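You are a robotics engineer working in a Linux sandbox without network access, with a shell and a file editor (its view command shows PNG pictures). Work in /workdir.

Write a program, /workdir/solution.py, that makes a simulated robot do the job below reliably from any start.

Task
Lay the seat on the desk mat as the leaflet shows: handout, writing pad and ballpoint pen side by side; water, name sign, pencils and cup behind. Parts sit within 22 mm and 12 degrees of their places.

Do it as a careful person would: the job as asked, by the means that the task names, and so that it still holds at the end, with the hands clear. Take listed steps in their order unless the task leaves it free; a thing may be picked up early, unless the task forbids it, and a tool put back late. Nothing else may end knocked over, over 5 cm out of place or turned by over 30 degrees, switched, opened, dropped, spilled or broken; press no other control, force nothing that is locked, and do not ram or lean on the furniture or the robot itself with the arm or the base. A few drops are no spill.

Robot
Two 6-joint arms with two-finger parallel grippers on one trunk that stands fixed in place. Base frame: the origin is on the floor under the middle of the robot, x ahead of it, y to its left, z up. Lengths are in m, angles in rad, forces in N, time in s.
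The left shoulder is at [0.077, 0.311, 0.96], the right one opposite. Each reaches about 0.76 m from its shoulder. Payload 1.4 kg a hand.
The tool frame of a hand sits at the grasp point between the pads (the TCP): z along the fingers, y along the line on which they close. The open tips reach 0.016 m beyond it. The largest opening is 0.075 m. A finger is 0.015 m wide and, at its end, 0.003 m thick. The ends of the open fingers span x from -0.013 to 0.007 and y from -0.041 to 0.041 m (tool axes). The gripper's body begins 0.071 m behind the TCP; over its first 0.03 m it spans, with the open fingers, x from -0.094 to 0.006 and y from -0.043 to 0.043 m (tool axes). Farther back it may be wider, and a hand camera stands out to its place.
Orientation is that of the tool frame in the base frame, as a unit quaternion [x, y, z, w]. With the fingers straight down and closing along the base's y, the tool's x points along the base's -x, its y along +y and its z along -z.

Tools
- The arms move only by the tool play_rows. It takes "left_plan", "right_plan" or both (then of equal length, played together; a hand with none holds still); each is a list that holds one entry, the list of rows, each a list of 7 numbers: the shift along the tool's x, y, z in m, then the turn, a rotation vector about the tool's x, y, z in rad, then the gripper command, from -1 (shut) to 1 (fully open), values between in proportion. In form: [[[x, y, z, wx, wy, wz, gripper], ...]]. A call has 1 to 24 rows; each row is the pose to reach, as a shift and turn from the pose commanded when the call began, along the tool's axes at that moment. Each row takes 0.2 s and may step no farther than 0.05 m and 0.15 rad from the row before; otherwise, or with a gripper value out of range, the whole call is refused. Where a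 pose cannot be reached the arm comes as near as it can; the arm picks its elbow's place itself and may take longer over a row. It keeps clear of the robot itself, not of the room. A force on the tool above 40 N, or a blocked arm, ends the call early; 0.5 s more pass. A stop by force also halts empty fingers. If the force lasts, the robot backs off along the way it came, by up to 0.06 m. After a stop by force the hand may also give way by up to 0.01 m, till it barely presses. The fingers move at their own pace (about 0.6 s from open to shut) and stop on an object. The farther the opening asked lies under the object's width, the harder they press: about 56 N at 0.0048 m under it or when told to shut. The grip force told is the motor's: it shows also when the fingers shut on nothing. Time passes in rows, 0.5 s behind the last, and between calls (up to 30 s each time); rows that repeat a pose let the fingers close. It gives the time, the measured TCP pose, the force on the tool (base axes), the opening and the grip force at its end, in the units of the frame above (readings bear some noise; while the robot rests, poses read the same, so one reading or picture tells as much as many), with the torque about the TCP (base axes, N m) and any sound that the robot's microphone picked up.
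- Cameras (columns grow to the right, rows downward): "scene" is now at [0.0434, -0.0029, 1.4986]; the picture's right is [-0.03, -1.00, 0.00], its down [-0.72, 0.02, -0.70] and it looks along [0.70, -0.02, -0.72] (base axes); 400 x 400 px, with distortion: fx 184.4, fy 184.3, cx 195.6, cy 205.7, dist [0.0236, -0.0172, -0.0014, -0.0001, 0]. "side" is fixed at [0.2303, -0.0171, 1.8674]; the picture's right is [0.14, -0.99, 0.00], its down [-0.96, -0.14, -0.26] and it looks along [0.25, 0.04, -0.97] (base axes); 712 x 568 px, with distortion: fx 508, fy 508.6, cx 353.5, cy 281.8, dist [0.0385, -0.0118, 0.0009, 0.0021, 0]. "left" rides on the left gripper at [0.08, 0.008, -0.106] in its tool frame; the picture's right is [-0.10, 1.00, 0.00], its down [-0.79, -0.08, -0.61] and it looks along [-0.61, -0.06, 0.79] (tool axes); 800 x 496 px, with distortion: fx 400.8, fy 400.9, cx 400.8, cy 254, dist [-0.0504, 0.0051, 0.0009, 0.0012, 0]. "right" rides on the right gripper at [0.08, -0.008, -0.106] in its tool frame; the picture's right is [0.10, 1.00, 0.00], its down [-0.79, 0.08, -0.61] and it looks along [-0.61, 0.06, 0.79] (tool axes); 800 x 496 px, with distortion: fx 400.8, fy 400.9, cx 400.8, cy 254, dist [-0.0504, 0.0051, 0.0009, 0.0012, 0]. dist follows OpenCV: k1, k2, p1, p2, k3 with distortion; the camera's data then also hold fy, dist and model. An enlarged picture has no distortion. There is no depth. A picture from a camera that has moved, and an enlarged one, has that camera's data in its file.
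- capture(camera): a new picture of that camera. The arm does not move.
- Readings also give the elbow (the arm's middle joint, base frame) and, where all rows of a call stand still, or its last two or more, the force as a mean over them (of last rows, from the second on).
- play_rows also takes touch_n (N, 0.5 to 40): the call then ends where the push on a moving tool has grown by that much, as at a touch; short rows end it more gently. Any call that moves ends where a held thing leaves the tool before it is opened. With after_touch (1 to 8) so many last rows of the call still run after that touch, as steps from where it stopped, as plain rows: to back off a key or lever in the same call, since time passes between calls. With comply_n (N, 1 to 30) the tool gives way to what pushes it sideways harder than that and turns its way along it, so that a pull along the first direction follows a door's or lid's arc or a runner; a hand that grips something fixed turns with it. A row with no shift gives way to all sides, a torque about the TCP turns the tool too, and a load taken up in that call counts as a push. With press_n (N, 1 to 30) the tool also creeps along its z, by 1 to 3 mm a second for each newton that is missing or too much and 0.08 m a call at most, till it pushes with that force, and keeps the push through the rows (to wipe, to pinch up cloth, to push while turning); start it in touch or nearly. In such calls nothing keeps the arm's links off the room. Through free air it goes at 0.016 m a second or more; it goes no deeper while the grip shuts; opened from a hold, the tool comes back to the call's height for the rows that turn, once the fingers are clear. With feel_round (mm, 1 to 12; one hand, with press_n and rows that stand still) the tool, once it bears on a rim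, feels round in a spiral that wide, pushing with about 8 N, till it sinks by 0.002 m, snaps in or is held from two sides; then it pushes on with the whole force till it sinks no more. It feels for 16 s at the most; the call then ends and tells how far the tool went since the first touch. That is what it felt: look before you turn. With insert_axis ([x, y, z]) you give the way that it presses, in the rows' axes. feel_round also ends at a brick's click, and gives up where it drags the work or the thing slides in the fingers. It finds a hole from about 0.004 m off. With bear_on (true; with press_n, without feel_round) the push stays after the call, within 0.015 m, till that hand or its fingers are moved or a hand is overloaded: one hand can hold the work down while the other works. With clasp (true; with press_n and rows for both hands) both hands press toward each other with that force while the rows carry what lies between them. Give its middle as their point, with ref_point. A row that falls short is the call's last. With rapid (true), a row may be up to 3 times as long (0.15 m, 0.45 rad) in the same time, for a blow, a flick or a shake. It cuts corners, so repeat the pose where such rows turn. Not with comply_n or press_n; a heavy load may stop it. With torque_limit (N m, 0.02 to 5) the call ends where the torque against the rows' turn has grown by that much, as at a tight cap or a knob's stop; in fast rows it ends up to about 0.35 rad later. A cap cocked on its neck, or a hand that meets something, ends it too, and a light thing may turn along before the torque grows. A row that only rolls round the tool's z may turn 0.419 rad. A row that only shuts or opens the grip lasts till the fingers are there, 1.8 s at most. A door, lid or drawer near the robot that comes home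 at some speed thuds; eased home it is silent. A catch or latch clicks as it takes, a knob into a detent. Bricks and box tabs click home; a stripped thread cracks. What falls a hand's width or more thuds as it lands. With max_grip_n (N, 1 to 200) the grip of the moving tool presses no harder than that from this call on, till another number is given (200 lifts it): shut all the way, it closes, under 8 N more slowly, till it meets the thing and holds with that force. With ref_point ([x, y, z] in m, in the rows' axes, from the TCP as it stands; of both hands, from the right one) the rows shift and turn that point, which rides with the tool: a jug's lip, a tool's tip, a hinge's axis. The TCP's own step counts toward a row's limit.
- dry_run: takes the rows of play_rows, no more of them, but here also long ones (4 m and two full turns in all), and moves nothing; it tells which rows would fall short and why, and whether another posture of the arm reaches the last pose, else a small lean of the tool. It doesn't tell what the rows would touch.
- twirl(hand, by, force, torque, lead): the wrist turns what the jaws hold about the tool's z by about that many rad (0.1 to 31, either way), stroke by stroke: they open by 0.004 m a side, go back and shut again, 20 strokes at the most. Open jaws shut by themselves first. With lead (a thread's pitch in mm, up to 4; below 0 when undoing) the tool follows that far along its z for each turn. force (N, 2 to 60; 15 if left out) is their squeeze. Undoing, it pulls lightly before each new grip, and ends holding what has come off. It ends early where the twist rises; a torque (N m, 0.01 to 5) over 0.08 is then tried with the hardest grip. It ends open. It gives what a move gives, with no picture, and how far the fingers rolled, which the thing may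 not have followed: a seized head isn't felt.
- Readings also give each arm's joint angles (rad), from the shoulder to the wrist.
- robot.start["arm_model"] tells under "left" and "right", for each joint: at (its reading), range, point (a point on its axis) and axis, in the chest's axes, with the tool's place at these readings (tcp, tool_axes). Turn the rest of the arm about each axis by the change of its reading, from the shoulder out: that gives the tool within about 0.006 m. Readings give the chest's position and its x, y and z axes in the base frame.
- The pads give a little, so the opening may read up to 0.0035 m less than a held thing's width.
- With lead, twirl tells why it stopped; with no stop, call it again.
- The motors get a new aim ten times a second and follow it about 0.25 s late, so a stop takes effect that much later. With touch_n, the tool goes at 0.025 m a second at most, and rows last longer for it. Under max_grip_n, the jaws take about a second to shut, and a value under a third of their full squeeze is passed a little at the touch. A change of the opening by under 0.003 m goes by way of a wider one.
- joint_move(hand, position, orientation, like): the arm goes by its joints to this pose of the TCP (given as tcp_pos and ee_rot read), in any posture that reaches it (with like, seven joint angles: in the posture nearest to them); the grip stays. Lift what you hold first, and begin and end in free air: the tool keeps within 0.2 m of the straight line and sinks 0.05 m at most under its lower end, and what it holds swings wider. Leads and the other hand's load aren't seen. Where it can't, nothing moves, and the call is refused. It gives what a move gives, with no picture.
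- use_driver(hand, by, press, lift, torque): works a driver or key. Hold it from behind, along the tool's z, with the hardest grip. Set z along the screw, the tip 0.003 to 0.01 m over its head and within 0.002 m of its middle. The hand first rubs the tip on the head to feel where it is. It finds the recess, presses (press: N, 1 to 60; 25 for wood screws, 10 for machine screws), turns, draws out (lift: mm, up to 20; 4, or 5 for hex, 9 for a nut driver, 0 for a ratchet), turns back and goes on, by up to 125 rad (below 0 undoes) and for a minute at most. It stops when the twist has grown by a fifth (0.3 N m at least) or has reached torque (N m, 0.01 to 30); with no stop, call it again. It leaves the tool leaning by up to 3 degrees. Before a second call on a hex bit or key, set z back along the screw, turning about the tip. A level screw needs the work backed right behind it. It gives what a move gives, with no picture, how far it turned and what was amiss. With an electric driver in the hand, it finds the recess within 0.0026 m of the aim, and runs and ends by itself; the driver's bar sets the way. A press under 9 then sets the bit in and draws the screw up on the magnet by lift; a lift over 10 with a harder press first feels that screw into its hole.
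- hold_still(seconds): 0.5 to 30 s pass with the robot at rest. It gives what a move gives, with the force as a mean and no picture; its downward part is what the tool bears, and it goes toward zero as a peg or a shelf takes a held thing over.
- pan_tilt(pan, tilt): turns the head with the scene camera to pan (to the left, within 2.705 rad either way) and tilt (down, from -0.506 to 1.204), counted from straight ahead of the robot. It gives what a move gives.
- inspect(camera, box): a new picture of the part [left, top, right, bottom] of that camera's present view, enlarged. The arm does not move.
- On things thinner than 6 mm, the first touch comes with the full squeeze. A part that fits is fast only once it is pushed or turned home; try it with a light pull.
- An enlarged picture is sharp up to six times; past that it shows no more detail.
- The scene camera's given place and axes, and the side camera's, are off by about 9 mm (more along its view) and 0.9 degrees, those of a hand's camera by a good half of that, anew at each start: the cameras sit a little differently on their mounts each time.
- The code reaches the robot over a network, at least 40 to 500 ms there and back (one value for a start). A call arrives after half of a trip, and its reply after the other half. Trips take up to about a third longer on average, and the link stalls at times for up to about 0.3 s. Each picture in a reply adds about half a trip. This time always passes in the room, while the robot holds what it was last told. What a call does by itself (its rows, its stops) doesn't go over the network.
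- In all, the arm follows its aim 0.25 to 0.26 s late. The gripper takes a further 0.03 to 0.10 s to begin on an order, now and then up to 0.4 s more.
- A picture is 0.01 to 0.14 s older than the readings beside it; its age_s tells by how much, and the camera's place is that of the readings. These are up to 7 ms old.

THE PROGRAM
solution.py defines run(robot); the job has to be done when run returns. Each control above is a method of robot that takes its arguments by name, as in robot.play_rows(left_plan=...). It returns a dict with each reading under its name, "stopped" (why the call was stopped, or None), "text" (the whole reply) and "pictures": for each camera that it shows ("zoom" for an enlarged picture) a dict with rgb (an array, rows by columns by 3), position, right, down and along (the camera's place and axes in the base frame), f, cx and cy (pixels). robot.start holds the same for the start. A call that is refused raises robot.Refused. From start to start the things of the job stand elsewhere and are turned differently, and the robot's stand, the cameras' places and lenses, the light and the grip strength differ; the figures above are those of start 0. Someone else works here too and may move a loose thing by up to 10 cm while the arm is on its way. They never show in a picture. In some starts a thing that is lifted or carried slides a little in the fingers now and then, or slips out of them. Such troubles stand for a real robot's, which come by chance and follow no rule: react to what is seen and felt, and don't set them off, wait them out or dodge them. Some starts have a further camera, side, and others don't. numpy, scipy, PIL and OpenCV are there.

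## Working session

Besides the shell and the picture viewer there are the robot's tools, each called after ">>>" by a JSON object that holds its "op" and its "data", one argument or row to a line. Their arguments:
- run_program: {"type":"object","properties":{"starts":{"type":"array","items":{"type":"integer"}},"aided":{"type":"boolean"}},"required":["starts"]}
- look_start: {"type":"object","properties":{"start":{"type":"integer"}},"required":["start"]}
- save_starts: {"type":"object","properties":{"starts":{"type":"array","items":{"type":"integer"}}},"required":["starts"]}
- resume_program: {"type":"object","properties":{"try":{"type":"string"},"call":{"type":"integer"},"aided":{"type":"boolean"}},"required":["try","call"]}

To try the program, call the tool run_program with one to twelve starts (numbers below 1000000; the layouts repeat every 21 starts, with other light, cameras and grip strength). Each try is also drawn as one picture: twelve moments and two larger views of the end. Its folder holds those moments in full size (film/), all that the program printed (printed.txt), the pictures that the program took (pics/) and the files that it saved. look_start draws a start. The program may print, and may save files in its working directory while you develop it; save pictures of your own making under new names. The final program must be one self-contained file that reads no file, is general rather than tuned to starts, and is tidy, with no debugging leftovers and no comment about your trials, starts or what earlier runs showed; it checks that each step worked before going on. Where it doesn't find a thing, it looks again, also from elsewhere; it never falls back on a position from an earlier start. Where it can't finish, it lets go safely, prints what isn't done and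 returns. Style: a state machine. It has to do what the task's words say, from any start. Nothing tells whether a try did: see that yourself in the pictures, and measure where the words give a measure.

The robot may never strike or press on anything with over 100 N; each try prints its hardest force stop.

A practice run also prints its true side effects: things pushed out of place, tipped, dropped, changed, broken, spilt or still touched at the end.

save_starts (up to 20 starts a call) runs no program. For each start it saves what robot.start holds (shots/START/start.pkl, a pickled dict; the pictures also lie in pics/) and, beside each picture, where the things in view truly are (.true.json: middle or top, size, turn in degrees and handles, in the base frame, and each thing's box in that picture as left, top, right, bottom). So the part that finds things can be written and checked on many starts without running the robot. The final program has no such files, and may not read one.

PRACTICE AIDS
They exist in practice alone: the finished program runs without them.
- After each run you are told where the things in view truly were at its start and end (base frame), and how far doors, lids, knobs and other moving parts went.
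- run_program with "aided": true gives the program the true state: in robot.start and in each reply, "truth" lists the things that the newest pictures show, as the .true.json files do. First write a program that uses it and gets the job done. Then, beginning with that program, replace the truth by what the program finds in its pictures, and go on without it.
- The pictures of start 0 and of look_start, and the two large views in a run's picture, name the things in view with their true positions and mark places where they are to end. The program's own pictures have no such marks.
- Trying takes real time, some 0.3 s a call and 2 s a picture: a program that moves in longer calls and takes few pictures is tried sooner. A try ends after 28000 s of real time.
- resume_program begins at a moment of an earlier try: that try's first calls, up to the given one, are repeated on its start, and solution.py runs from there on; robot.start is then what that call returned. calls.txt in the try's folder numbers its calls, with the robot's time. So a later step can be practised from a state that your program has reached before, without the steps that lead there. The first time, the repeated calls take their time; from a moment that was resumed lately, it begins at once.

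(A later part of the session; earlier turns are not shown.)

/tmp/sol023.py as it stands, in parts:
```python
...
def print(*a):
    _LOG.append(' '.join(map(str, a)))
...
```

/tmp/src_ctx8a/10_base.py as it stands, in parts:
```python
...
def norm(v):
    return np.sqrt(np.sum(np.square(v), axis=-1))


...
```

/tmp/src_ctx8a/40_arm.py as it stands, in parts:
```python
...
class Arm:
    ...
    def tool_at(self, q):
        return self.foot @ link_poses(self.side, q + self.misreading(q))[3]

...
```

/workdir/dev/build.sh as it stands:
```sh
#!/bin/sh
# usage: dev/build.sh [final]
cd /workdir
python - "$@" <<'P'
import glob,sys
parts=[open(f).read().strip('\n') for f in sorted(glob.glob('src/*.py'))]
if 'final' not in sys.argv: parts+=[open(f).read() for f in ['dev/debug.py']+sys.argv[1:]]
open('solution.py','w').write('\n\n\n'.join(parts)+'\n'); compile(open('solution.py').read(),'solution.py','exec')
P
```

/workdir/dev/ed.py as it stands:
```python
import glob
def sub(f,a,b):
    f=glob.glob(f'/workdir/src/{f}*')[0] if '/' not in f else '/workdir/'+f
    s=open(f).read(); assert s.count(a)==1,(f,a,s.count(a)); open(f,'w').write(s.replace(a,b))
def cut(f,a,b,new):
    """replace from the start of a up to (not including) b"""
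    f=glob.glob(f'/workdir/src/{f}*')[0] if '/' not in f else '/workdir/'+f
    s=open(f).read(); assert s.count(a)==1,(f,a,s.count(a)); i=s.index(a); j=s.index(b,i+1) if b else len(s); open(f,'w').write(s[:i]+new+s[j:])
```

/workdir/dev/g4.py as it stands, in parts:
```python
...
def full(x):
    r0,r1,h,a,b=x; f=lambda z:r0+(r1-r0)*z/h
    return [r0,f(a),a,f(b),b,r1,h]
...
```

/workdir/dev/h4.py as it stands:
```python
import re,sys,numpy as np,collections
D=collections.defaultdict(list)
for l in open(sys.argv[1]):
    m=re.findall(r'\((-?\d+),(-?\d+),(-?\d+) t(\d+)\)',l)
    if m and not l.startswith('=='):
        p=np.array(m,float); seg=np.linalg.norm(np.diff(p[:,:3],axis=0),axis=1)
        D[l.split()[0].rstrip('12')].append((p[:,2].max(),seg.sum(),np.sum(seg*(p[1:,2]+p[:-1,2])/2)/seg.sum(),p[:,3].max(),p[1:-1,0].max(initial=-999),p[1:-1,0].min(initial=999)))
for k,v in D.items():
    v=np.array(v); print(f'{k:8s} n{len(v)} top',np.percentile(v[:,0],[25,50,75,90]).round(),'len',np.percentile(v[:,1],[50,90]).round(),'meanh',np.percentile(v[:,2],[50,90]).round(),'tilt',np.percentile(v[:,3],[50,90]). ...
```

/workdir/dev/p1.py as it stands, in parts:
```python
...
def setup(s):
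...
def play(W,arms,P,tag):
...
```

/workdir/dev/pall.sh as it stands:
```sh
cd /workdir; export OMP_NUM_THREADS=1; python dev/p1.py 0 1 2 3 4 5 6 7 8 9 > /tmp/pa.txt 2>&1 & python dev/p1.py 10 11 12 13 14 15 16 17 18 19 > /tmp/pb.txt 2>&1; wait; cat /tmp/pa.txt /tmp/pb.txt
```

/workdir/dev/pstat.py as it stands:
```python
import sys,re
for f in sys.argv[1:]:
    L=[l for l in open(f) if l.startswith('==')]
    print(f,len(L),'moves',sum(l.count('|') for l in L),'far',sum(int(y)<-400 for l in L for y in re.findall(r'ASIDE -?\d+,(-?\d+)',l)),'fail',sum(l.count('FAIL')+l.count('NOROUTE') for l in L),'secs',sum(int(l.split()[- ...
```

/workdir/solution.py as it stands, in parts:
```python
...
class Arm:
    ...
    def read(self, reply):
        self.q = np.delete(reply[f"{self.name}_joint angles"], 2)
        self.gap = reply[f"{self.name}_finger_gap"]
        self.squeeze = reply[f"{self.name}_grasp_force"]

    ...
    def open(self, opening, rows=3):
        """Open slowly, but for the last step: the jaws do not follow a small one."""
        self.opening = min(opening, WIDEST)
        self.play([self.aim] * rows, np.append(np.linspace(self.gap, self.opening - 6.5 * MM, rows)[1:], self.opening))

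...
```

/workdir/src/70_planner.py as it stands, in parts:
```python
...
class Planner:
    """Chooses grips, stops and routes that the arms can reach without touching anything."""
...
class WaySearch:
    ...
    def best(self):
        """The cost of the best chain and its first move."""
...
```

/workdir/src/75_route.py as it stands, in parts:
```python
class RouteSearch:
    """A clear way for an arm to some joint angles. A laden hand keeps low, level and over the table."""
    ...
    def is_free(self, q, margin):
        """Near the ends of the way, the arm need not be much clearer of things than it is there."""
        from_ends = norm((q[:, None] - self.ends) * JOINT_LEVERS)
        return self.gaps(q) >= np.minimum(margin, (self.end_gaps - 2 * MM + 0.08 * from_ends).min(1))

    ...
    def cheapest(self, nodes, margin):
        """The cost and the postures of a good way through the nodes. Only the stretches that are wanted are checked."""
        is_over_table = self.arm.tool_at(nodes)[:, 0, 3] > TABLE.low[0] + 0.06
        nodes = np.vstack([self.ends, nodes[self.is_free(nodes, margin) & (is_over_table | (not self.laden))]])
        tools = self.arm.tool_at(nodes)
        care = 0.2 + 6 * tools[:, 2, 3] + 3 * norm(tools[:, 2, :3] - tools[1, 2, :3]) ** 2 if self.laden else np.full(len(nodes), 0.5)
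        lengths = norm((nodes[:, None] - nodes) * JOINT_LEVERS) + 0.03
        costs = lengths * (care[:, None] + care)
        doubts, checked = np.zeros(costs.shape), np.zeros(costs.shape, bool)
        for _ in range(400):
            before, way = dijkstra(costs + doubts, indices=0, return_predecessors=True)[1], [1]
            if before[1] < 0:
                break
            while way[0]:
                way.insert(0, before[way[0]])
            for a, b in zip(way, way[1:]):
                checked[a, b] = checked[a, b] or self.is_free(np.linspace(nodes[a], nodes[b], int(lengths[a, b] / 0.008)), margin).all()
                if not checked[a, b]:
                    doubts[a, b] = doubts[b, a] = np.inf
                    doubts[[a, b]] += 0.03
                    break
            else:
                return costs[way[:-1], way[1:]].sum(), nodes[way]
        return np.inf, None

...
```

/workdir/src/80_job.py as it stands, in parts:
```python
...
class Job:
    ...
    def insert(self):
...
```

```bash
cd /workdir && grep -B3 -A3 "dijkstra" /tmp/pall9.txt | cut -c1-250; head -17 /tmp/pall9.txt | cut -c1-200; grep "== 0 " /tmp/pall8.txt | cut -c1-200; cat src/40_arm.py
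```

```text
holder 2.1s (-11,114,37 t0) (7,-121,41 t7) (41,-159,39 t2) (117,-163,33 t0)
cup 3.0s (-101,327,35 t0) (31,-34,46 t0) (66,-161,80 t0) (117,-150,60 t0)
== 16 [ 0.46 -0.03] foot:L ASIDE 92,300 | handout:R | pad:R | pen:L 0,5 | foot:L -11,0 y-6 lean7 | plate:R lean3 | holder:L ASIDE 0,120 | bottle:L | block:R -5,0 | pencil:R | pencil2:R | holder:R | cup:R | 56 s
/workdir/src/75_route.py:42: UserWarning: Graph has negative weights: dijkstra will give inaccurate results if the graph contains negative cycles. Consider johnson or bellman_ford.
  before, way = dijkstra(costs + doubts, indices=0, return_predecessors=True)[1], [1]
terminate called after throwing an instance of 'std::bad_alloc'
  what():  std::bad_alloc
dev/pall.sh: line 1: 12076 Aborted                    python dev/p1.py 10 11 12 13 14 15 16 17 18 19 > /tmp/pb.txt 2>&1
foot 0.2s (9,160,33 t0) (52,286,35 t0)
holder 0.9s (-78,52,33 t0) (-61,331,37 t0) (-60,336,35 t0)
handout 1.0s (-41,-261,68 t90) (35,-140,99 t63) (27,37,36 t39) (-40,120,33 t25)
pad 0.9s (-43,-306,68 t90) (-50,-203,72 t71) (-38,-90,27 t45) (-40,-54,33 t25)
pen 1.3s (88,359,44 t90) (95,352,59 t90) (-40,-175,33 t90)
foot 0.4s (52,286,35 t0) (101,54,33 t13)
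plate 1.2s (-44,-351,63 t0) (-40,-325,68 t2) (-125,-115,180 t0)
plate 0.4s (-125,-115,180 t0) (-31,-80,61 t0) (103,55,45 t0)
bottle 1.5s (-44,-521,30 t0) (5,-514,51 t0) (108,-120,33 t0)
bottle 7.3s (108,-120,33 t0) (145,-116,79 t11) (166,193,74 t0) (120,177,33 t0)
block 4.1s (-140,-540,30 t0) (154,-223,62 t2) (120,-75,33 t0)
pencil 3.5s (-138,-408,63 t0) (-143,-357,78 t0) (120,-89,57 t0)
pencil2 1.1s (-102,-409,63 t0) (79,-66,61 t0) (120,-61,57 t0)
holder 9.4s (-60,336,35 t0) (29,84,40 t14) (54,-180,60 t0) (104,-163,33 t0)
cup 8.8s (-171,308,30 t8) (-55,276,48 t6) (5,-182,49 t0) (41,-185,76 t2) (104,-150,60 t0)
== 0 [0.56 0.08] foot:L ASIDE 52,286 | block:R ASIDE -140,-540 NOROUTE | holder:L ASIDE -71,330 | handout:R | pad:R | pen:L | foot:L -17,0 y14 lean13 | plate:R AIR -125,-115 | plate:L | PUSH foot:L h-
== 0 [0.56 0.08] foot:L ASIDE 52,286 | block:R ASIDE -140,-540 | holder:L ASIDE -71,330 | handout:R | pad:R | pen:L | foot:L -17,0 y14 lean13 | plate:R AIR -125,-115 | plate:L | PUSH foot:L h-0t46 | b
# ---------------------------------------------------------------- the arms

class Setback(Exception):
    """A step did not work; the job goes on with a fresh look."""


SHOULDER, UPPER_ARM, FOREARM, WRIST, HAND, ELBOW_BEND = 0.02, 0.264, 0.2522, 0.0739, (0.044, 0, 0.1664), 0.2401
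FULL_STRETCH = 0.9965 * (UPPER_ARM + FOREARM)
JOINT_LOW = np.array([-2.0, -1.2, ELBOW_BEND + 0.27, -1.536, 0.035, -2.059])
JOINT_HIGH = np.array([1.7, 2.059, 2.85, 1.536, 3.107, 2.059])
JOINT_LEVERS = np.array([0.5, 0.45, 0.4, 0.3, 0.3, 0.3])
REST = np.array([-1.25, -0.1, 1.75, 1.2, np.pi / 2, 0])
WORK_POSTURE = np.array([0, 0.7, 1.4, 0.5, np.pi / 2, 0])
WIDEST = 75 * MM
BEARING = 3.5 * MM      # a lag that only contact explains
ROW_SHIFT, ROW_TURN, ROWS_PER_CALL = 0.045, 0.135, 24


def link_poses(side, q):
    """Shoulder, elbow, wrist and tool in the frame of the arm's foot."""
    q = np.moveaxis(q, -1, 0)
    shoulder = turn("z", -side * q[0]) @ pose((SHOULDER, 0, 0)) @ turn("y", q[1])
    elbow = shoulder @ pose(UPPER_ARM * UP) @ turn("y", q[2] - ELBOW_BEND)
    wrist = elbow @ pose(FOREARM * UP) @ turn("y", q[3] + ELBOW_BEND)
    tool = wrist @ pose(WRIST * UP) @ turn("x", side * (np.pi / 2 - q[4])) @ turn("z", -side * q[5]) @ pose(HAND)
    return shoulder, elbow, wrist, tool


def joint_angles(side, tool):
    """The inverse of link_poses, elbow up. A pose out of reach is fallen short of, level, with the elbow below its range."""
    centre = carry(tool, -np.array(HAND))
    heading = np.arctan2(centre[..., 1], centre[..., 0])
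    R = turn("z", -heading) @ tool
    pitch = np.arctan2(R[..., 0, 2], R[..., 2, 2]) % (2 * np.pi)
    out = norm(centre[..., :2]) - SHOULDER - WRIST * np.sin(pitch)
    up = centre[..., 2] - WRIST * np.cos(pitch)
    out = np.minimum(out, np.sqrt(np.maximum(FULL_STRETCH ** 2 - up ** 2, 0)))
    elbow = np.arccos(np.clip((out ** 2 + up ** 2 - UPPER_ARM ** 2 - FOREARM ** 2) / (2 * UPPER_ARM * FOREARM), -1, 1))
    lean = np.arctan2(out, up) - np.arctan2(FOREARM * np.sin(elbow), UPPER_ARM + FOREARM * np.cos(elbow))
    return np.stack([-side * heading, lean, elbow + ELBOW_BEND, pitch - lean - elbow - ELBOW_BEND,
                     np.pi / 2 + side * np.arcsin(np.clip(R[..., 1, 2], -1, 1)),
                     -side * np.arctan2(R[..., 1, 0], R[..., 1, 1])], -1)


def weight_levers(side, q):
    """How far the hand sinks for each joint's turn, which is what makes that joint sag."""
    height = carry(link_poses(side, q[..., None, :] + 1e-4 * np.eye(7, 6))[3], (-0.044, 0, -0.1))[..., 2]
    return (height[..., 6:] - height[..., :6]) / 1e-4


def joint_room(q):
    return np.minimum(q - JOINT_LOW, JOINT_HIGH - q).min(-1)


def fingers(gap, *sections):
    """Both fingers between sections (z, x of the slanted edge, thickness at the straight edge)."""
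    corners = np.array([corner for z, x, thick in sections
                        for corner in ((6.5, 0, z), (6.5, thick, z), (x, 0, z), (x, 2.7, z))]) * MM
    return [Solid((corners + [0, gap / 2, 0]) * [1, side, 1], "black") for side in (-1, 1)]


FINGER_SECTIONS = [(16, -4.8, 2.7), (-8, -24.4, 7), (-38, -65, 22), (-54, -94, 24)]
FINGERTIPS = np.array([(6.5, 0, 16), (-4.8, 0, 16)]) * MM
HAND_BODY = [box((-94, 6), (-43, 43), (-75, -54)), box((-74, -14), (-30, 30), (-195, -75)),
             box((-14, 70), (-12, 12), (-114, -98)), box((65, 95), (-20, 20), (-122, -92))]
FINGER_BALLS = np.array([(4.5, 1.4, 14, 2.3), (-3, 1.4, 14, 2.3), (3, 2, 6, 3.5), (-9, 2, 6, 3.5), (2, 3, -5, 5),
                         (-17, 2, -5, 5), (0, 5, -18, 8), (-31, 3, -19, 7), (-3, 9, -33, 12), (-25, 6, -33, 10),
                         (-50, 4, -35, 9), (-5, 11, -48, 14), (-35, 8, -48, 12), (-78, 0, -49, 10)]) * MM
PALM_BALLS = np.array([(x, y, -66, 15) for x in (-82, -57, -31, -6) for y in (-31, 0, 31)]
                      + [(-44, 0, z, 33) for z in (-100, -133, -166)]
                      + [(x, 0, -106, 12) for x in (5, 30, 55)] + [(80, y, -107, 19) for y in (-8, 8)]) * MM
WRIST_BALLS = np.array([(0, -18, 0, 42), (0, 18, 0, 42), (-15, 0, 40, 42), (-52, 0, 74, 36), (10, 0, 74, 36)]) * MM
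LINK_BALLS = np.array([(0, 0, z, 48) for z in (60, 125, 190, 255)]) * MM


def hand_balls(gap):
    """Rows of x, y, z and radius that fill the hand, in the tool frame."""
    return np.vstack([(FINGER_BALLS + [0, gap / 2, 0, 0]) * [1, side, 1, 1] for side in (-1, 1)] + [PALM_BALLS])


def hand_solids(gap):
    return [solid for k in range(3) for solid in fingers(gap, *FINGER_SECTIONS[k:k + 2])] + HAND_BODY


class Arm:
    """One arm. Joint angles are those it reads (q) or was last sent to (aim); poses are true ones in the world."""

    def __init__(self, robot, name):
        self.robot, self.name = robot, name
        self.side = 1 if name == "left" else -1
        self.foot_on_robot = self.foot = pose((0.06, 0.3 * self.side, 0.96))
        self.offset, self.sag = np.zeros(6), np.zeros(6)
        self.opening = WIDEST
        self.read(robot.start)
        self.aim = self.q
        self.mount = inv(self.tool) @ stated_camera(robot.start["pictures"][name])
        self.table_colour = TABLE_GREY

    def read(self, reply):
        self.q = np.delete(reply[f"{self.name}_joint angles"], 2)
        self.gap = reply[f"{self.name}_finger_gap"]
        self.squeeze = reply[f"{self.name}_grasp_force"]

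    def misreading(self, q):
        return self.offset + self.sag * weight_levers(self.side, q)

    def tool_at(self, q):
        return self.foot @ link_poses(self.side, q + self.misreading(q))[3]

    @property
    def tool(self):
        return self.tool_at(self.q)

    @property
    def lag(self):
        """How far the tool stays above its aim. The arm is soft, so this tells when it bears on something."""
        return self.tool[2, 3] - self.tool_at(self.aim)[2, 3]

    @property
    def is_holding(self):
        return self.gap > 0.9 * MM and self.squeeze > 1.1

    def solve_roughly(self, tools):
        return joint_angles(self.side, inv(self.foot) @ tools) - self.misreading(WORK_POSTURE)

    def solve(self, tools):
        return joint_angles(self.side, inv(self.foot) @ tools) - self.misreading(self.solve_roughly(tools))

    def balls(self, q, in_hand):
        """Centres and radii of balls that fill the arm at these joint angles, with those given in the tool frame."""
        groups = (LINK_BALLS[1:], LINK_BALLS[:-1], WRIST_BALLS, in_hand)
        frames = link_poses(self.side, q + self.misreading(WORK_POSTURE))
        centres = [carry(self.foot @ frame, group[:, :3]) for frame, group in zip(frames, groups)]
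        return np.concatenate(centres, -2), np.concatenate([group[:, 3] for group in groups])

    def solids(self):
        """The hand, then the wrist and the two links, as they stand."""
        shoulder, elbow, wrist, tool = (self.foot @ T for T in link_poses(self.side, self.q + self.misreading(self.q)))
        link = box((-40, 40), (-40, 40), (-35, 290))
        return ([solid.at(tool, MM) for solid in hand_solids(self.gap)]
                + [box((-80, 35), (-45, 45), (-35, 105)).at(wrist), link.at(elbow), link.at(shoulder)])

    def call(self, control, **arguments):
        try:
            reply = getattr(self.robot, control)(**arguments)
        except self.robot.Refused as refusal:
            raise Setback(f"a move of the {self.name} arm was refused: {refusal}") from refusal
        self.read(reply)
        if reply["stopped"]:
            self.aim = self.q
            raise Setback(f"the {self.name} arm was stopped: {reply['stopped']}")

    def rest(self):
        self.call("hold_still", seconds=0.5)

    def anchor(self):
        """Give the robot the aim outright, since rows only tell it how the aim changes."""
        tool = self.foot_on_robot @ link_poses(self.side, self.aim)[3]
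        self.call("joint_move", hand=self.name, position=tool[:3, 3].tolist(), like=np.insert(self.aim, 2, 0).tolist(),
                  orientation=Rotation.from_matrix(tool[:3, :3]).as_quat().tolist())

    def play(self, path, openings=None, **options):
        """Run through joint angles, one row each."""
        tools = link_poses(self.side, np.vstack([self.aim, path]))[3]
        jaws = np.clip(2 * (self.opening if openings is None else openings) / WIDEST - 1, -1, 1)
        rows = np.insert(to_twist(inv(tools[0]) @ tools[1:]), 6, jaws, axis=1)
        self.call("play_rows", **{f"{self.name}_plan": [rows.tolist()]}, **options)
        self.aim = path[-1]

    def follow(self, waypoints, pace=1.0):
        """Move through joint angles at this share of the top speed, easing in and out of each call."""
        corners = np.vstack([self.aim, waypoints])
        fine = np.vstack([np.linspace(a, b, 40, endpoint=False) for a, b in zip(corners, corners[1:])] + [corners[-1]])
        tools = link_poses(self.side, fine)[3]
        shift, angle = apart(tools[:-1], tools[1:])
        rows = np.max([shift / ROW_SHIFT, angle / ROW_TURN, np.abs(np.diff(fine, axis=0)).max(1) / 0.2], 0) / pace
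        calls = int(rows.sum() / (ROWS_PER_CALL - 2)) + 1
        count = int(rows.sum() / calls) + 3
        speed = np.tile(np.minimum(1, np.minimum(np.arange(count) + 1, count - np.arange(count)) / 3), calls)
        marks = np.cumsum(speed) / speed.sum() * rows.sum()
        for path in np.split(np.stack([np.interp(marks, np.r_[0, np.cumsum(rows)], joint) for joint in fine.T], 1), calls):
            self.play(path)

    def move(self, *tools, pace=0.4, slack=12 * MM):
        """Move the tool in straight lines through the poses, which it may fall short of by the slack."""
        corners = [self.tool_at(self.aim), *tools]
        way = np.vstack([between(a, b, np.arange(1, 7) / 6) for a, b in zip(corners, corners[1:])])
        path = np.clip(self.solve(way), JOINT_LOW - [0, 0, 0.11, 0, 0, 0], JOINT_HIGH)
        if np.abs(np.diff(np.vstack([self.aim, path]), axis=0)).max() > 0.7 or apart(self.tool_at(path), way)[0].max() > slack:
            raise Setback(f"the {self.name} arm cannot go straight there")
        self.follow(path, pace)

    def reaches(self, *tools):
        """Move gently through the poses, and tell whether the tool got to the last without meeting anything."""
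        self.move(*tools, pace=0.17)
        return apart(self.tool, self.tool_at(self.aim))[0] < 1.7 * BEARING

    def feel_floor(self, tool):
        """Let the tool down till it bears on something, and return how high over this pose that is."""
        for height in np.arange(5, -11, -3) * MM:
            self.move(raised(tool, height), pace=0.15)
            if self.lag > BEARING:
                break
        return height + self.lag

    def open(self, opening, rows=3):
        """Open slowly, but for the last step: the jaws do not follow a small one."""
        self.opening = min(opening, WIDEST)
        self.play([self.aim] * rows, np.append(np.linspace(self.gap, self.opening - 6.5 * MM, rows)[1:], self.opening))

    def shut(self, force, opening=0.0):
        self.opening = opening
        for _ in range(6):
            before = self.gap
            with suppress(Setback):     # a soft thing that yields may be told as one that leaves the fingers
                self.play([self.aim] * 2, max_grip_n=force)
            if abs(self.gap - before) < MM and self.squeeze > 1.1:
                break
```

```bash
cd /workdir && head -3 /tmp/pall8.txt | cut -c1-200; grep -n "TABLE\b" src/*.py | head; grep -n -A48 "def route" /tmp/src_ctx8a/70_planner.py
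```

```text
foot 0.2s (9,160,33 t0) (52,286,35 t0)
block 4.5s (-55,-138,33 t0) (-43,-196,208 t9) (-140,-540,210 t0) (-140,-540,30 t0)
holder 0.1s (-78,52,33 t0) (-76,129,42 t0) (-60,336,35 t0)
src/70_planner.py:3:TABLE = box((-215, 700), (-1200, 440), (-60, 0))
src/70_planner.py:144:        self.room = [TABLE, *MAT.solids, *KEEP_OUT, *(solid.at(stand) for solid in ROBOT_BODY)]
src/70_planner.py:213:        return [Stop(Kind.AIR, T, 2.0 * (T[0, 3] < TABLE.low[0] + 0.08), giver=arm) for T in poses for arm in self.arms]
src/70_planner.py:238:        usable &= (norm((poses[:, :2, 3] - thing.final_pose[:2, 3])) > 0.045) & (cloud[..., 0].min(1) > TABLE.low[0] + 0.045)
src/70_planner.py:395:            if path[0, 0] > TABLE.low[0] + 0.02 and clearance(carry(poses[steps][k], sheet.shape.edge), 0, others) > 0:
src/75_route.py:34:        is_over_table = self.arm.tool_at(nodes)[:, 0, 3] > TABLE.low[0] + 0.06
399:    def route(self, arm, goal, in_hand, solids, laden):
400-        """Joint angles to pass through, the last being the goal. A laden hand keeps low, level and over the table."""
401-        def gaps(q):
402-            return clearance(*arm.balls(q, in_hand), solids)
403-
404-        def free(q):
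405-            from_ends = norm((q[:, None] - ends) * JOINT_LEVERS)
406-            return gaps(q) >= np.minimum(margin, (end_gaps - 2 * MM + 0.08 * from_ends).min(1))
407-
408-        ends = np.array([arm.q, goal])
409-        end_gaps, end_tools = gaps(ends), arm.tool_at(ends)
410-        above = arm.solve_roughly(raised(end_tools, np.c_[[0.03, 0.07, 0.12, 0.18]])).reshape(-1, 6)
411-        for margin, count in ((0.022, 60), (0.016, 80), (0.012, 120), (0.008, 160)):
412-            shares = np.clip(self.random.uniform(-0.3, 1.3, (count, 1)), 0, 1)
413-            noise = self.random.normal([0, -0.4, 0.1, 0, 0, 0], 0.3, (count, 6)) * self.random.uniform(0.2, 1.6, (count, 1))
414-            places = between(*end_tools, shares[:, 0])[:, :3, 3] + noise[:, [0, 3, 1]] * [0.25, 0.15, -0.1]
415-            turns = between(*end_tools, shares[:, 0] ** self.random.random(count))[:, :3, :3]
416-            ladders = arm.solve_roughly(raised(pose(places, turns), np.c_[0:0.3:0.06]))
417-            lowest = ladders[np.argmax(gaps(ladders) > 0.028, 0), np.arange(count)]
418-            nodes = np.vstack([above, REST, arm.q + shares * (goal - arm.q) + noise, lowest])
419-            nodes = np.clip(nodes, JOINT_LOW + 0.05, JOINT_HIGH - 0.05)
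420-            nodes = np.vstack([ends, nodes[free(nodes) & (arm.tool_at(nodes)[:, 0, 3] > (TABLE.low[0] + 0.06 if laden else -1))]])
421-            tools = arm.tool_at(nodes)
422-            care = 0.5 + laden * (3 * tools[:, 2, 3] + 3 * norm(tools[:, 2, :3] - tools[1, 2, :3]) ** 2)
423-            lengths = norm((nodes[:, None] - nodes) * JOINT_LEVERS) + 0.03
424-            costs, checked = lengths * (care[:, None] + care), np.zeros(lengths.shape, bool)
425-            for _ in range(400):
426-                before, way = dijkstra(costs, indices=0, return_predecessors=True)[1], [1]
427-                if before[1] < 0:
428-                    break
429-                while way[0]:
430-                    way.insert(0, before[way[0]])
431-                for a, b in zip(way, way[1:]):
432-                    if not checked[a, b] and not free(np.linspace(nodes[a], nodes[b], int(lengths[a, b] / 0.008))).all():
433-                        costs[a, b] = costs[b, a] = np.inf
434-                        costs[[a, b]] += 0.03
435-                        break
436-                    checked[a, b] = True
437-                else:
438-                    return nodes[way[1:]]
439-        raise Setback(f"no clear way for the {arm.name} arm")
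440-
441-    def viewpoints(self, arm, target, distances, lowest, off_centre):
442-        """Joint angles in free air from which the hand's camera looks at the target, and the camera's places."""
443-        count = 4000
444-        tools = (pose(target) @ turn("z", self.random.uniform(-2.2, 2.2, count))
445-                 @ turn("y", np.pi - self.random.uniform(0.1, 1.15, count))
446-                 @ pose(-np.outer(self.random.uniform(*distances, count), UP)) @ turn("z", self.random.uniform(-0.8, 0.8, count))
447-                 @ turn("y", np.arccos(arm.mount[2, 2]) - off_centre) @ pose(-arm.mount[:3, 3]))
```

```bash
cd /workdir && kill 12001 12008 12242 2>/dev/null; kill -CONT 12008 2>/dev/null; python - <<'E'
import sys; sys.path.insert(0,'dev')
from ed import *
sub('75','''        care = 0.2 + 6 * tools[:, 2, 3] + 3 * norm(tools[:, 2, :3] - tools[1, 2, :3]) ** 2 if self.laden else np.full(len(nodes), 0.5)
''','''        care = np.where(self.laden, 0.2 + 6 * np.abs(tools[:, 2, 3]) + 3 * norm(tools[:, 2, :3] - tools[1, 2, :3]) ** 2, 0.5)
''')
sub('75','[0.03, 0.07, 0.12, 0.18]','[0.03, 0.07, 0.12, 0.18, 0.24]')
sub('75','''                checked[a, b] = checked[a, b] or self.is_free(np.linspace(nodes[a], nodes[b], int(lengths[a, b] / 0.008)), margin).all()
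                if not checked[a, b]:
                    doubts[a, b] = doubts[b, a] = np.inf
                    doubts[[a, b]] += 0.03
                    break
''','''                stretch = np.linspace(nodes[a], nodes[b], int(lengths[a, b] / 0.008))
                if not (checked[a, b] or self.is_free(stretch, margin).all()):
                    doubts[a, b] = doubts[b, a] = np.inf
                    doubts[[a, b]] += 0.03
                    break
                checked[a, b] = True
''')
E
sh dev/build.sh; sleep 2; pgrep -af dev/rp; time (R=1 sh dev/pall.sh > /tmp/pall9.txt); python dev/pstat.py /tmp/pall9.txt | tail -20; python dev/h4.py /tmp/pall9.txt | tail -14; grep -c NOROUTE /tmp/pall9.txt; grep -c Traceback /tmp/pall9.txt
```

```text
/tmp/pall9.txt 20 moves 303 far 24 fail 3 secs 550
foot     n31 top [35. 35. 50. 80.] len [245. 361.] meanh [34. 64.] tilt [ 5. 18.] x>170: 1 x<-150: 0
holder   n39 top [ 37.  52. 108. 197.] len [418. 815.] meanh [ 43. 120.] tilt [ 1. 10.] x>170: 1 x<-150: 0
handout  n20 top [ 68.  77.  88. 105.] len [395. 448.] meanh [54. 75.] tilt [90. 90.] x>170: 0 x<-150: 0
pad      n20 top [ 73.  76.  80. 128.] len [275. 345.] meanh [58. 99.] tilt [90. 90.] x>170: 0 x<-150: 0
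pen      n23 top [ 53.  59.  80. 117.] len [557. 617.] meanh [47. 78.] tilt [90. 93.] x>170: 0 x<-150: 0
plate    n32 top [154. 180. 180. 180.] len [358. 446.] meanh [ 91. 122.] tilt [2. 3.] x>170: 0 x<-150: 0
bottle   n28 top [ 49.  88. 122. 152.] len [477. 883.] meanh [65. 92.] tilt [ 6. 14.] x>170: 6 x<-150: 0
block    n28 top [33. 38. 58. 84.] len [245. 552.] meanh [35. 57.] tilt [0. 9.] x>170: 0 x<-150: 0
pencil   n40 top [ 68.  76.  89. 100.] len [442. 494.] meanh [68. 82.] tilt [0. 4.] x>170: 1 x<-150: 2
cup      n28 top [ 67.  73.  81. 112.] len [546. 645.] meanh [52. 71.] tilt [0. 9.] x>170: 0 x<-150: 0
3
0
real	4m54.018s
user	8m52.995s
sys	0m3.781s
```

```bash
cd /workdir && grep -o -E "^== [0-9]+ |\| [^|]*NOROUTE" /tmp/pall9.txt | grep -B1 NOROUTE; python dev/pstat.py /tmp/pall8.txt; grep -E "^(block|holder)" /tmp/pall8.txt | grep -E ",(1[5-9][0-9]|2[0-9][0-9]) t" | cut -c1-200
```

```text
== 0 
| block:R ASIDE -140,-540 NOROUTE
--
== 18 
| holder:R ASIDE -110,-600 NOROUTE
/tmp/pall8.txt 20 moves 303 far 24 fail 0 secs 3100
block 4.5s (-55,-138,33 t0) (-43,-196,208 t9) (-140,-540,210 t0) (-140,-540,30 t0)
holder 24.6s (47,139,33 t0) (-16,-256,225 t0) (-35,-493,165 t0) (-32,-543,30 t0)
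holder 6.1s (63,39,33 t0) (80,-206,179 t0) (-7,-474,214 t0) (21,-576,30 t0)
holder 5.4s (137,227,30 t3) (121,235,169 t3) (64,114,158 t2) (6,-41,39 t0)
holder 11.2s (-27,131,33 t0) (95,-281,197 t7) (39,-551,210 t1) (34,-551,30 t0)
holder 2.2s (-14,119,33 t0) (92,-145,181 t5) (43,-522,150 t0) (43,-522,30 t0)
holder 2.9s (-151,198,33 t0) (53,-382,271 t15) (10,-583,30 t0)
holder 27.1s (34,16,33 t0) (42,-150,189 t0) (24,-329,209 t0) (-122,-513,30 t0)
holder 3.1s (-78,197,33 t0) (118,-258,205 t0) (-2,-543,30 t0)
holder 18.2s (-13,132,33 t0) (64,-462,175 t9) (-99,-698,133 t14) (-107,-612,30 t0)
holder 2.3s (88,324,35 t0) (96,238,194 t0) (32,-128,126 t0) (112,-168,33 t0)
```

```bash
cd /workdir && cat > dev/r9.py <<'E'
from p1 import *
import p1
class Done(Exception): pass
def probe(P,arm,goal,in_hand,solids,laden):
    if laden and arm.tool_at(goal)[1,3]<-0.44:
        res=[]
        for seed in range(6):
            t0=time.time()
            try:
                w=RouteSearch(arm,goal,in_hand,solids,laden,np.random.default_rng(seed)).best(); res.append('%.0f/%.0fs'%(arm.tool_at(w)[:,2,3].max()*1e3,time.time()-t0))
            except Setback: res.append('FAIL/%.0fs'%(time.time()-t0))
        print(s,*res,flush=True); raise Done
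    return [goal]
Planner.route=probe
for s in map(int,sys.argv[1:]):
    W,arms,P,m=setup(s)
    try: play(W,arms,P,'')
    except Done: pass
E
grep -E "^==.*ASIDE -?[0-9]+,-[56]" /tmp/pall9.txt | cut -c1-6 | tr '\n' ' '; export OMP_NUM_THREADS=1; python dev/r9.py 0 9 > /tmp/a.txt & python dev/r9.py 18 > /tmp/b.txt; wait; cat /tmp/a.txt /tmp/b.txt;  grep NOROUTE /tmp/pall9.txt | cut -c1-100
```

```text
== 0 [ == 1 [ == 2 [ == 3 [ == 4 [ == 5 [ == 6 [ == 7 [ == 8 [ == 9 [ == 10  == 11  == 12  == 13  == 14  == 15  == 18  == 19  0 FAIL/7s FAIL/5s 205/4s 236/4s 215/3s 205/4s
9 190/4s 218/4s FAIL/6s 201/7s 253/4s 216/4s
18 187/0s 206/0s 178/0s 203/0s 189/1s 188/1s
== 0 [0.56 0.08] foot:L ASIDE 52,286 | block:R ASIDE -140,-540 NOROUTE | holder:L ASIDE -71,330 | ha
== 18 [0.51 0.03] foot:L ASIDE 98,290 | bottle:R ASIDE -20,-540 | holder:R ASIDE -110,-600 NOROUTE |
== 19 [ 0.46 -0.03] foot:R ASIDE -80,-570 NOROUTE | holder:L ASIDE 75,320 | handout:R | pad:R | cup:
```

```bash
cd /workdir && sed -i 's/doubts\[\[a, b\]\] += 0.03/doubts[[a, b]] += 0.12/' src/75_route.py && sh dev/build.sh; export OMP_NUM_THREADS=1; python dev/r9.py 0 9 2 3 4 > /tmp/a.txt & python dev/r9.py 19 10 11 12 13 > /tmp/b.txt; wait; cat /tmp/a.txt /tmp/b.txt
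```

```text
0 210/2s 216/1s 223/2s 218/2s 215/2s 260/2s
9 242/2s 266/2s 187/2s 223/2s 268/2s 227/2s
2 209/2s 235/2s 258/2s 234/2s 248/3s 228/2s
3 189/2s 158/2s 186/2s 156/3s 176/3s 183/2s
19 217/2s 214/2s 218/2s 219/2s 225/2s 211/3s
10 204/2s 282/1s 231/2s 189/2s 216/2s 231/3s
11 236/3s 237/3s 267/3s 277/2s 269/3s 301/2s
12 170/1s 189/2s 187/1s 206/1s 195/1s 197/1s
```

```bash
cd /workdir && sed -i 's/doubts\[\[a, b\]\] += 0.12/doubts[[a, b]] += 0.08/' src/75_route.py && sh dev/build.sh; export OMP_NUM_THREADS=1; python dev/r9.py 0 9 2 > /tmp/a.txt & python dev/r9.py 19 10 11 > /tmp/b.txt; wait; cat /tmp/a.txt /tmp/b.txt; time (R=1 sh dev/pall.sh > /tmp/pall9.txt); python dev/pstat.py /tmp/pall9.txt | tail -20; python dev/h4.py /tmp/pall9.txt | tail -14; grep -c NOROUTE /tmp/pall9.txt; grep -c Traceback /tmp/pall9.txt
```

```text
0 210/9s 239/5s 223/7s 218/7s 215/5s 260/5s
9 259/7s 266/4s 187/10s 239/9s 253/8s 234/10s
2 209/4s 235/7s 258/6s 219/7s 239/14s 233/9s
19 217/9s 214/7s 218/4s 219/5s 225/7s 223/10s
10 203/11s 282/5s 231/5s 190/6s 216/8s 231/7s
11 236/6s 237/8s 267/3s 277/2s 269/7s 301/6s
Still running in the background as job /tmp/bash_jobs.1000/6ab620bfa0c5 (pid 12456).
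```

```bash
ps aux --sort=-%cpu | head -6 | cut -c1-200
```

```text
USER       PID %CPU %MEM    VSZ   RSS TTY      STAT START   TIME COMMAND
root         1  0.6  0.3  68732 15352 ?        S<Ll Dec22   5:08 /process_api --firecracker-init --addr 0.0.0.0:2024 --max-ws-buffer-size 32768 --block-local-connections --log-vsock-port 5002 --contro
root       677  0.6  0.0      0     0 ?        I    Dec22   5:01 [kdamond.0]
```

```bash
cd /workdir && kill -- -$(cat /tmp/bash_jobs.1000/6ab620bfa0c5/pid); cat /tmp/pa.txt /tmp/pb.txt | grep -c "^=="; cat /tmp/pa.txt /tmp/pb.txt | grep -c -E "NOROUTE|FAIL|Trace"; sed -i 's/doubts\[\[a, b\]\] += 0.08/doubts[[a, b]] += 0.12/' src/75_route.py && sh dev/build.sh && python -c "import ast;ast.parse(open('solution.py').read())" && grep -c "_STOP" solution.py; cp -r src /tmp/src_ctx9a
```

```text
17
0
0
```

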